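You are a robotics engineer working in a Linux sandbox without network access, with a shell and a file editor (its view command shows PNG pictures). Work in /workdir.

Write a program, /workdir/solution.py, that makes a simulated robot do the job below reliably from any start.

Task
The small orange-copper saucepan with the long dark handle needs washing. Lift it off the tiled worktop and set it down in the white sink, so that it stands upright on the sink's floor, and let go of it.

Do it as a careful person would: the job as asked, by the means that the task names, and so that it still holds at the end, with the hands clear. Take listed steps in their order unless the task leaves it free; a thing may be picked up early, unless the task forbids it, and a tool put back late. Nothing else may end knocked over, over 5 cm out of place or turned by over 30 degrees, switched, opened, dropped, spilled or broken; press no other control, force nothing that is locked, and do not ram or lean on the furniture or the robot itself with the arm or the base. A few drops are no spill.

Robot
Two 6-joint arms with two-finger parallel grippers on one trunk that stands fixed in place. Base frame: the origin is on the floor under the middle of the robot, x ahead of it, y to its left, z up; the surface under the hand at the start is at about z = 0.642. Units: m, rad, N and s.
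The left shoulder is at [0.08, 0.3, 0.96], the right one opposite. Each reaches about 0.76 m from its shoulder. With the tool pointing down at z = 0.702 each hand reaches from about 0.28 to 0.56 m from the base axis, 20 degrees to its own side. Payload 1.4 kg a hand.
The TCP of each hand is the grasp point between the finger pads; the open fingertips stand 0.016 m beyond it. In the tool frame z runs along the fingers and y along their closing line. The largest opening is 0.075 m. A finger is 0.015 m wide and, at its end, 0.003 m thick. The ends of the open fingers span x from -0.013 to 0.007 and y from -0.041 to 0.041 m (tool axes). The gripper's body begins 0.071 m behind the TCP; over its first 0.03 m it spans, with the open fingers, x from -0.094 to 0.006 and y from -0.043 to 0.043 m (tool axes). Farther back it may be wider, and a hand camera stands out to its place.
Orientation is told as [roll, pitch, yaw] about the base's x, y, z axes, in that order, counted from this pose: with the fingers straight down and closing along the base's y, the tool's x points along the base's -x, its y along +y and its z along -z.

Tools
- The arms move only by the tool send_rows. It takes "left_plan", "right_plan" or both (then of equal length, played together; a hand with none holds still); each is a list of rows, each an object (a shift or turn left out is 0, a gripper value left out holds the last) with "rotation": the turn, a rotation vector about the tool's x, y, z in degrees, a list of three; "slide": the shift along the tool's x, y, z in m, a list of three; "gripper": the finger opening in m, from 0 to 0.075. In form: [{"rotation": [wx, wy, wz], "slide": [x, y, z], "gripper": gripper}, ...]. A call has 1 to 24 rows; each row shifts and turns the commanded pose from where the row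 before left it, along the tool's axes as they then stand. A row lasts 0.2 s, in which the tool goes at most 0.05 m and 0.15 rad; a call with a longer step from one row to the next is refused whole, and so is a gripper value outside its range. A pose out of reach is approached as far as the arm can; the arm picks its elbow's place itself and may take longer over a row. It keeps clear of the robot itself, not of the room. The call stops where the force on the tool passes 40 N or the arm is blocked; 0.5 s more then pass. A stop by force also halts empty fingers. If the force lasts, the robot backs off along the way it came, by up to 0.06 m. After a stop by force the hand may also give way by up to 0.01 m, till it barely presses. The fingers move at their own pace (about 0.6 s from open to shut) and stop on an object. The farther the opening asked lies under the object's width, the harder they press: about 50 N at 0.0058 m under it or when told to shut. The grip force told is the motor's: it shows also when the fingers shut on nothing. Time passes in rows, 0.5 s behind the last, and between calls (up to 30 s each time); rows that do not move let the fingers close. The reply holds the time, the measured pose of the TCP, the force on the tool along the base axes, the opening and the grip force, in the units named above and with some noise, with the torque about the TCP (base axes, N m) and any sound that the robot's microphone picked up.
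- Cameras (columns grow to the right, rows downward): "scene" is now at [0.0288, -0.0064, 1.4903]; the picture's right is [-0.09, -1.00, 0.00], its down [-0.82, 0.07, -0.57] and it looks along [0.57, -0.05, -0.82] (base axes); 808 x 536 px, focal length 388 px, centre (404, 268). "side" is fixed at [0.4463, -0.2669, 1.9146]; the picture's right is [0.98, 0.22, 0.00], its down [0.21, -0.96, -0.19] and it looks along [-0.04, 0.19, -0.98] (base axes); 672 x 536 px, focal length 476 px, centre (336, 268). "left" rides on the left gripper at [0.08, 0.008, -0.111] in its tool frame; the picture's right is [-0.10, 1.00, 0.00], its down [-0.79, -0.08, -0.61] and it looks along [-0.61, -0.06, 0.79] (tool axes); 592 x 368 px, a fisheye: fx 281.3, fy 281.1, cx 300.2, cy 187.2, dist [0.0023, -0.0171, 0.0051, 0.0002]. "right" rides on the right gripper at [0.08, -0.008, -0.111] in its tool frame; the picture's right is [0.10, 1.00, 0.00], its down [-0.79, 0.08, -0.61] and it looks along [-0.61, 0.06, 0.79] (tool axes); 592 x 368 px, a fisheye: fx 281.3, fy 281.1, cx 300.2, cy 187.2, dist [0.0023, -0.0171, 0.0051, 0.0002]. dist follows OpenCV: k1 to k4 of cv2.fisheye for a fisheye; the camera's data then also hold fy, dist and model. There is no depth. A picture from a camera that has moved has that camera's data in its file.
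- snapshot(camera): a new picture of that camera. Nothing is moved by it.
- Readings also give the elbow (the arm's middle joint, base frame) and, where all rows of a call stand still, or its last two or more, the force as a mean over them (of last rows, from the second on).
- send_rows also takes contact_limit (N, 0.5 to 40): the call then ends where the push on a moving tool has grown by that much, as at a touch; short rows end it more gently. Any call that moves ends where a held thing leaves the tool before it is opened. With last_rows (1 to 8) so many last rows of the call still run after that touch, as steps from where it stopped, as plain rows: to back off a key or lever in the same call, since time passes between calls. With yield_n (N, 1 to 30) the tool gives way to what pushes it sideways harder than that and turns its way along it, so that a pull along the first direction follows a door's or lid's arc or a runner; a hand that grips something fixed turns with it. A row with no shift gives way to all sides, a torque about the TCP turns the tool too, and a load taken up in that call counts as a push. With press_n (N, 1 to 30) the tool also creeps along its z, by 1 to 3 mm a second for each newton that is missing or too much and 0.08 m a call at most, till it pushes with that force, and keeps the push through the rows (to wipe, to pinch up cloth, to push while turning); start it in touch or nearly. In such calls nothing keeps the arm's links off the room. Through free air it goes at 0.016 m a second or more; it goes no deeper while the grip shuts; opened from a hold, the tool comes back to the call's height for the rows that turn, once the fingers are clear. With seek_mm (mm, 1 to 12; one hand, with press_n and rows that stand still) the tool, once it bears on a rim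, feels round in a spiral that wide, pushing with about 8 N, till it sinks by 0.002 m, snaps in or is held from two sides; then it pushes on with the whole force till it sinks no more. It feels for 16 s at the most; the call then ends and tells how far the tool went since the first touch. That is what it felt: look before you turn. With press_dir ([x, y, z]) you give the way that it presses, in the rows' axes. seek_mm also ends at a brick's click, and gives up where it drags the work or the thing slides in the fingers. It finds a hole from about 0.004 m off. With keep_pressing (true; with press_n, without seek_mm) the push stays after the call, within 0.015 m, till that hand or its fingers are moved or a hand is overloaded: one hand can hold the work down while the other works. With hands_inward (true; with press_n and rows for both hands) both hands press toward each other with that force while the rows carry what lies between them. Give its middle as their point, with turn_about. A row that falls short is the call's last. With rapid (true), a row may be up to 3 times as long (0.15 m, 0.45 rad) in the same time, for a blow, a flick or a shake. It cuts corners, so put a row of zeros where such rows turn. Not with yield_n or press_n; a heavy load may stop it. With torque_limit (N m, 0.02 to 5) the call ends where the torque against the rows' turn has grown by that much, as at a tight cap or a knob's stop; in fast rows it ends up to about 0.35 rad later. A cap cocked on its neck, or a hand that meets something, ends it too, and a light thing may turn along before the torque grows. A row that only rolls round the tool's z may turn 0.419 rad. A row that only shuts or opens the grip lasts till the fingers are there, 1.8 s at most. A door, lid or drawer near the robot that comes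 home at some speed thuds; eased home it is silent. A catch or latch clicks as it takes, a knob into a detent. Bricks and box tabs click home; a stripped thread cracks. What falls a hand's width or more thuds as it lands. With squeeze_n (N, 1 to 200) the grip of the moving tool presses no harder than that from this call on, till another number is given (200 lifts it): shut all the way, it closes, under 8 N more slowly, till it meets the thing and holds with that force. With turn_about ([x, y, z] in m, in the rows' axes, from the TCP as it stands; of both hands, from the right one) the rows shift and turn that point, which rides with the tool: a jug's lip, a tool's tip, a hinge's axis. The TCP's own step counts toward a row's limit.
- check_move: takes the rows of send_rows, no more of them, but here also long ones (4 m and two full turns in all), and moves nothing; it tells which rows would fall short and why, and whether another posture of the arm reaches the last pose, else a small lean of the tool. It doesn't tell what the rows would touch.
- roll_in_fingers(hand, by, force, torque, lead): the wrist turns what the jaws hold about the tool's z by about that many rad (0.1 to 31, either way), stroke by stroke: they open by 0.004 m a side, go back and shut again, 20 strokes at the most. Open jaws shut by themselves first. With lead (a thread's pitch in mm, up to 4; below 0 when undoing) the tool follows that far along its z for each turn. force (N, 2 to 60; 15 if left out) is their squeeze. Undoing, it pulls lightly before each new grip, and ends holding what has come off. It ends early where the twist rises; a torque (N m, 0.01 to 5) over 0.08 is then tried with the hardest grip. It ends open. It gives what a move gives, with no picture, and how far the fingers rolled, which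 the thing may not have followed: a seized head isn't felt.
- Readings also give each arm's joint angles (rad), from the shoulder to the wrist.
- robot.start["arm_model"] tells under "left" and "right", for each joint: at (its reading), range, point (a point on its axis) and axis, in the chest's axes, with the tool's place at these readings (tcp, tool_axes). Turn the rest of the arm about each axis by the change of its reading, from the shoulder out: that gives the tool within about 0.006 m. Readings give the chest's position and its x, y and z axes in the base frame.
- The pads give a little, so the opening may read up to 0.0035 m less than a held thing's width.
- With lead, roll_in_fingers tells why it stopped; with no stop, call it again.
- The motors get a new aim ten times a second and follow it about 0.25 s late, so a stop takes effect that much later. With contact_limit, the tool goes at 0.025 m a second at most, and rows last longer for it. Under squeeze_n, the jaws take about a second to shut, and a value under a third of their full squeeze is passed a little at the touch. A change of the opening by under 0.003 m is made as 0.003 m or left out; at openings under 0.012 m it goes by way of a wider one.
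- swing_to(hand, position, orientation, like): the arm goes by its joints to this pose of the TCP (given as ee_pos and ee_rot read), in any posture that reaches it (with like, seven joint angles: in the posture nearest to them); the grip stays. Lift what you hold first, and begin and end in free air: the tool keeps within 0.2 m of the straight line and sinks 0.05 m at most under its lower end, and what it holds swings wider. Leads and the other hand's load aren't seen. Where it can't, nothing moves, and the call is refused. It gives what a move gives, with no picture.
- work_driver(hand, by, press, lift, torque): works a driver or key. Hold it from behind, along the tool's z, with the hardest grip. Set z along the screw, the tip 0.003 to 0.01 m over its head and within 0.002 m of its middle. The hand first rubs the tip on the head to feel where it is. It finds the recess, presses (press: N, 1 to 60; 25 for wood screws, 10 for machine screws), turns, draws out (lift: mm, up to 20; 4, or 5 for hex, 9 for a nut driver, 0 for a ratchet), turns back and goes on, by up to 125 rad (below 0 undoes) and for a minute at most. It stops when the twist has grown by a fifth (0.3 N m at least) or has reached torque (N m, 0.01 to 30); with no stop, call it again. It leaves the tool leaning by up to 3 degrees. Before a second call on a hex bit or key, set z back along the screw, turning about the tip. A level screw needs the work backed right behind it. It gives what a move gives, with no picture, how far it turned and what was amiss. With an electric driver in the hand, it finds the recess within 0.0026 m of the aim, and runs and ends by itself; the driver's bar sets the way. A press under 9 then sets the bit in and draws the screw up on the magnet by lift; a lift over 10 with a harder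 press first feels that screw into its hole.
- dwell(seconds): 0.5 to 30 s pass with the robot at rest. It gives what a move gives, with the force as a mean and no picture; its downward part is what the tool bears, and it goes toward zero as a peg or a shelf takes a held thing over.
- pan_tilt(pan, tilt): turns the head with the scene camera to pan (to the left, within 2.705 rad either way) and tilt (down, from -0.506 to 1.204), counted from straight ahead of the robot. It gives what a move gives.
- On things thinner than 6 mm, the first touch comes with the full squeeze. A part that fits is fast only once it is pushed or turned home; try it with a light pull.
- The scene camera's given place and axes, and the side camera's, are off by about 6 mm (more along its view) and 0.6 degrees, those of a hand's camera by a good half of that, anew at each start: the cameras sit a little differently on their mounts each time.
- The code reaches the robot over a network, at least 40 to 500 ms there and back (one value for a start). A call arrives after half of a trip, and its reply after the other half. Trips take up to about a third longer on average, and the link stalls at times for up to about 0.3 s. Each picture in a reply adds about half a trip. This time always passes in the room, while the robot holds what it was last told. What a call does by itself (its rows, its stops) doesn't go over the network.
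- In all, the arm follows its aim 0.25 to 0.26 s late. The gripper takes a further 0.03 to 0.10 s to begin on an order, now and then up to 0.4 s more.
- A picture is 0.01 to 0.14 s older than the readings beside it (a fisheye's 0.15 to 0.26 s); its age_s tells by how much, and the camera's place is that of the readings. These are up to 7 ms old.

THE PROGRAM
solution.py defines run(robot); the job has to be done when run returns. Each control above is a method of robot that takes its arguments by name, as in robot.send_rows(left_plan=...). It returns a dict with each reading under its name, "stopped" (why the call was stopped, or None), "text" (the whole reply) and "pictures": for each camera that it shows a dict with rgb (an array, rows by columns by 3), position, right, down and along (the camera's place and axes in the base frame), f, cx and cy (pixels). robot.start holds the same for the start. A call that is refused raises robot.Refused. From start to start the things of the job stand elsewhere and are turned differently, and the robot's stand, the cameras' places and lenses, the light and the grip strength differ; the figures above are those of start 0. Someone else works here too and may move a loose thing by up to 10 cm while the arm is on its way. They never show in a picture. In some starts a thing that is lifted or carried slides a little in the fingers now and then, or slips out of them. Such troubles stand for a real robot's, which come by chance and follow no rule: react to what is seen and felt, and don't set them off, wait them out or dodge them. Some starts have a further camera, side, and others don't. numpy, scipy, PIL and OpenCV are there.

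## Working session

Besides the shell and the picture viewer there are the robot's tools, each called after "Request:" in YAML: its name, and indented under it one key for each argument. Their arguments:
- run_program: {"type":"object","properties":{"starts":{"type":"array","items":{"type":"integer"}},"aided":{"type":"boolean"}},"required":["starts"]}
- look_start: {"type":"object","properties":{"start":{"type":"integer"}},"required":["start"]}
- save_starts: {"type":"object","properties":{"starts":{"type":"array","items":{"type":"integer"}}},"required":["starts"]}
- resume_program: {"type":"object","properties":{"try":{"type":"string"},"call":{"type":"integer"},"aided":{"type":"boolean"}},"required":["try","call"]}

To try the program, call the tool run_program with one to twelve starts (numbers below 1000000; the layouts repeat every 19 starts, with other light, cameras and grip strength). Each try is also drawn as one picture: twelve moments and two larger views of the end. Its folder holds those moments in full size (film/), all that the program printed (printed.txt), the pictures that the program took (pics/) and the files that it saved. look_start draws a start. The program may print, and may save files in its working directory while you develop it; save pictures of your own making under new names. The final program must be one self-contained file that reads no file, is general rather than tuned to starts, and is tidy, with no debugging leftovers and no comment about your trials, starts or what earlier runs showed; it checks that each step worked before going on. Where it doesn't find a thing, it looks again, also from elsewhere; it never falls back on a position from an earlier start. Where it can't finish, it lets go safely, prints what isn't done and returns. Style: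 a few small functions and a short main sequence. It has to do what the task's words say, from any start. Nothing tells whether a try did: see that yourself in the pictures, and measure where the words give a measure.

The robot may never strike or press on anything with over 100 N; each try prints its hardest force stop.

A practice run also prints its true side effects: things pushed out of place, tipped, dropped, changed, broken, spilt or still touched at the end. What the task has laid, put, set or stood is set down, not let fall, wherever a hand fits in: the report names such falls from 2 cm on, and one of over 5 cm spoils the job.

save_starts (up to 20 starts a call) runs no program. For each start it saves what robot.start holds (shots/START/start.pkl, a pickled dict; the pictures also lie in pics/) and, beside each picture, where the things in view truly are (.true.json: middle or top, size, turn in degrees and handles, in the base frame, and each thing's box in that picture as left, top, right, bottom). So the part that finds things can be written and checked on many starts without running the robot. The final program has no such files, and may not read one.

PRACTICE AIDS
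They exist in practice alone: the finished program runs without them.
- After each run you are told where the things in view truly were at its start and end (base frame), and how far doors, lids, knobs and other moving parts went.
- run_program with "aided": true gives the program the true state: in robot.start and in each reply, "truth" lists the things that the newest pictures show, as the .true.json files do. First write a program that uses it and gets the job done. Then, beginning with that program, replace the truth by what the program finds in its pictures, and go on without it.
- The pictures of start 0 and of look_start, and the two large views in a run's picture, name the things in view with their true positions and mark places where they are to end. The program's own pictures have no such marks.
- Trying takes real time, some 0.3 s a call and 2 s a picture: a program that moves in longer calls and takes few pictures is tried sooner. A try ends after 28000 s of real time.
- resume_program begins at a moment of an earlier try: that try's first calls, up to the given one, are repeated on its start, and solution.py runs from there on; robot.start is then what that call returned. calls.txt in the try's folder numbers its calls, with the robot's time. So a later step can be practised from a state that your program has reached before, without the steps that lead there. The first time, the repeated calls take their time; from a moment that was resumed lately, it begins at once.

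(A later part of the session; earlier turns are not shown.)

Request:
resume_program:
  try: "055_start654"
  call: 63
  aided: true

```text
start 654: the program ran to its end; ended at 156 s after 1 calls; force stops 1, the hardest at 40 N; side effects: none; picture: runs/056_start654/film.png
truly, at the start (base frame, m): small copper saucepan middle [0.451, 0.357, 0.915], turned 160.0 degrees; kitchen sink inside top [0.568, -0.2, 0.642], turned -90.0 degrees; toaster browning dial middle [0.592, 0.52, 0.898], turned to 100.0 degrees (shut 0.0, open 250.0); odds and ends drawer middle [0.523, 0.489, 0.68], slid to 0.0 (shut 0.0, open 0.328); toaster lever middle [0.701, 0.55, 0.986], slid to -0.0 (shut 0.0, open 0.076); kettle switch middle [0.623, 0.863, 0.898], turned to 0.0 degrees (shut 0.0, open 14.0)
truly, at the end (base frame, m): small copper saucepan middle [0.459, 0.138, 0.915], turned -76.0 degrees; kitchen sink inside top [0.568, -0.2, 0.642], turned -90.0 degrees; toaster browning dial middle [0.592, 0.52, 0.898], turned to 100.0 degrees (shut 0.0, open 250.0); odds and ends drawer middle [0.523, 0.489, 0.68], slid to 0.0 (shut 0.0, open 0.328); toaster cancel button middle [0.595, 0.58, 0.898], slid to -0.0 (shut 0.0, open 0.002)
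truly, parts that move: toaster browning dial turns from 0 (shut) to 250 (open) degrees: 100 at the start, 100 to 100 on the way, 100 at the end; odds and ends drawer slides from 0 (shut) to 328 (open) mm: 0 at the start, 0 to 0 on the way, 0 at the end; toaster lever slides from 0 (shut) to 76 (open) mm: -0 at the start, -0 to -0 on the way, -0 at the end; kettle switch turns from 0 (shut) to 14 (open) degrees: 0 at the start, 0 to 0 on the way, 0 at the end; second tap spout turns from 0 (shut) to 60 (open) degrees: 0 at the start, 0 to 0 on the way, 0 at the end; second cold tap turns from 0 (shut) to 85 (open) degrees: 0 at the start, 0 to 0 on the way, 0 at the end; toaster cancel button slides from 0 (shut) to 2 (open) mm: -0 at the start, -0 to -0 on the way, -0 at the end
stopped in row 4 (right hand): the force on the tool passed its limit at 40 N (the readings are from after the stop); the commanded pose is now the measured one {'ee_pos': [0.3686, 0.2453, 0.9036], 'ee_rot': [0.012, -0.774, 1.287], 'contact_force': [0.4, -0.6, 0.6], 'moment': [-0.04, 0.0, 0.04], 'finger_gap': 0.075, 'gripper_force': 0.1}
[{'name': 'small copper saucepan', 'centre': [0.459, 0.138, 0.915], 'size': [0.311, 0.14, 0.111], 'yaw': -76.0, 'tilt': 0, 'foot_top_z': [0.86, 0.971], 'handles': [[0.483, 0.046, 0.952]]}]
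```

Request:
resume_program:
  try: "055_start614"
  call: 48
  aided: true

```text
start 614: the program ran to its end; ended at 108 s after 1 calls; force stops 0; side effects: milk pan is still touched; picture: runs/057_start614/film.png
truly, at the start (base frame, m): small copper saucepan middle [0.378, 0.168, 0.915], turned -113.0 degrees; kitchen sink inside top [0.518, -0.3, 0.642], turned -90.0 degrees; toaster browning dial middle [0.542, 0.42, 0.898], turned to 100.0 degrees (shut 0.0, open 250.0); toaster cancel button middle [0.545, 0.48, 0.898], slid to -0.0 (shut 0.0, open 0.002); odds and ends drawer middle [0.473, 0.389, 0.68], slid to 0.0 (shut 0.0, open 0.328); toaster lever middle [0.651, 0.45, 0.986], slid to -0.0 (shut 0.0, open 0.076); toaster middle [0.682, 0.45, 0.955], turned -90.0 degrees; toaster cord middle [0.866, 0.326, 0.879]; second tap spout middle [0.717, -0.3, 1.142], turned to 0.0 degrees (shut 0.0, open 60.0); second hot tap middle [0.795, -0.21, 0.976], turned to 0.0 degrees (shut 0.0, open 85.0); second cold tap middle [0.795, -0.39, 0.976], turned to 0.0 degrees (shut 0.0, open 85.0); plug middle [0.792, -0.139, 0.885], turned -90.0 degrees
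truly, at the end (base frame, m): small copper saucepan middle [0.451, 0.058, 0.963], turned -42.0 degrees; toaster browning dial middle [0.542, 0.42, 0.898], turned to 100.0 degrees (shut 0.0, open 250.0); odds and ends drawer middle [0.473, 0.389, 0.68], slid to 0.0 (shut 0.0, open 0.328); toaster cancel button middle [0.545, 0.48, 0.898], slid to -0.0 (shut 0.0, open 0.002); toaster lever middle [0.651, 0.45, 0.986], slid to -0.0 (shut 0.0, open 0.076)
truly, parts that move: toaster browning dial turns from 0 (shut) to 250 (open) degrees: 100 at the start, 100 to 100 on the way, 100 at the end; toaster cancel button slides from 0 (shut) to 2 (open) mm: -0 at the start, -0 to -0 on the way, -0 at the end; odds and ends drawer slides from 0 (shut) to 328 (open) mm: 0 at the start, 0 to 0 on the way, 0 at the end; toaster lever slides from 0 (shut) to 76 (open) mm: -0 at the start, -0 to -0 on the way, -0 at the end; second tap spout turns from 0 (shut) to 60 (open) degrees: 0 at the start, 0 to 0 on the way, 0 at the end; second hot tap turns from 0 (shut) to 85 (open) degrees: 0 at the start, 0 to 0 on the way, 0 at the end; second cold tap turns from 0 (shut) to 85 (open) degrees: 0 at the start, 0 to 0 on the way, 0 at the end
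None {'ee_pos': [0.3439, 0.156, 0.9506], 'ee_rot': [0.01, -0.606, 0.866], 'contact_force': [7.1, 10.4, -4.9], 'moment': [0.42, 0.59, 0.01], 'finger_gap': 0.0068, 'gripper_force': 56.9}
[{'name': 'small copper saucepan', 'centre': [0.451, 0.058, 0.963], 'size': [0.311, 0.14, 0.111], 'yaw': -42.0, 'tilt': 1, 'foot_top_z': [0.906, 1.02], 'handles': [[0.521, -0.006, 0.999]]}]
```

```bash
cd /workdir; cp dev/final_v6.py solution.py; python3 - <<'EOF'
from PIL import Image
import glob
fs=['runs/055_start614/pics/028_left.png','runs/055_start614/pics/062_right.png','runs/055_start654/pics/080_right.png', sorted(glob.glob('runs/056_start654/pics/*right.png'))[-1]]
ims=[Image.open(f) for f in fs]
w,h=ims[0].size
S=Image.new('RGB',(2*w,2*h))
for i,im in enumerate(ims): S.paste(im,((i%2)*w,(i//2)*h))
S.save('dev/s614.png')
EOF
```

```text
(no output)
```

View /workdir/dev/s614.png

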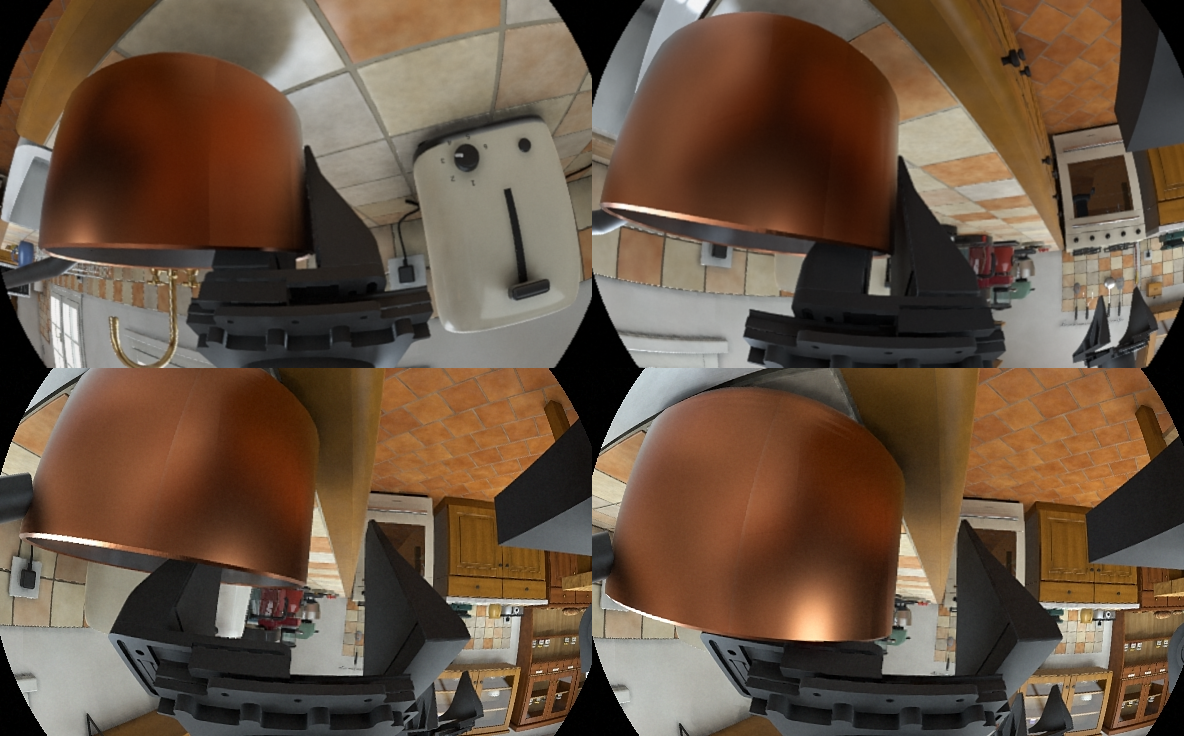

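```bash
cd /workdir; cmp solution.py runs/055_start654/solution.py && cmp solution.py runs/054_start600/solution.py && echo "identical to the tested file"; grep -nE "open\(|pickle|truth|probe|PACE = 0.00" solution.py; grep -c "^def run" solution.py; cat runs/05[45]_start*/printed.txt | cut -c1-75 | sort | uniq -c; for k in "not where" "slid in"; do echo "$k: $(grep -l "$k" runs/05[45]_start*/printed.txt | wc -l) tries"; done
```

```text
identical to the tested file
1
      1 Not done: the saucepan was not set down in the sink (it slipped in, and sta
      1 Starting afresh: stopped in row 4 (right hand): the force on the tool passe
      1 Starting afresh: stopped in row 9 (right hand): the held thing left the too
      6 Starting afresh: the pan is not where it was.
      4 Starting afresh: the pan slid in the fingers.
      1 Starting afresh: the pan slipped out.
      1 Starting afresh: the right arm fell short.
     23 The saucepan stands upright in the sink.
not where: 6 tries
slid in: 3 tries
```

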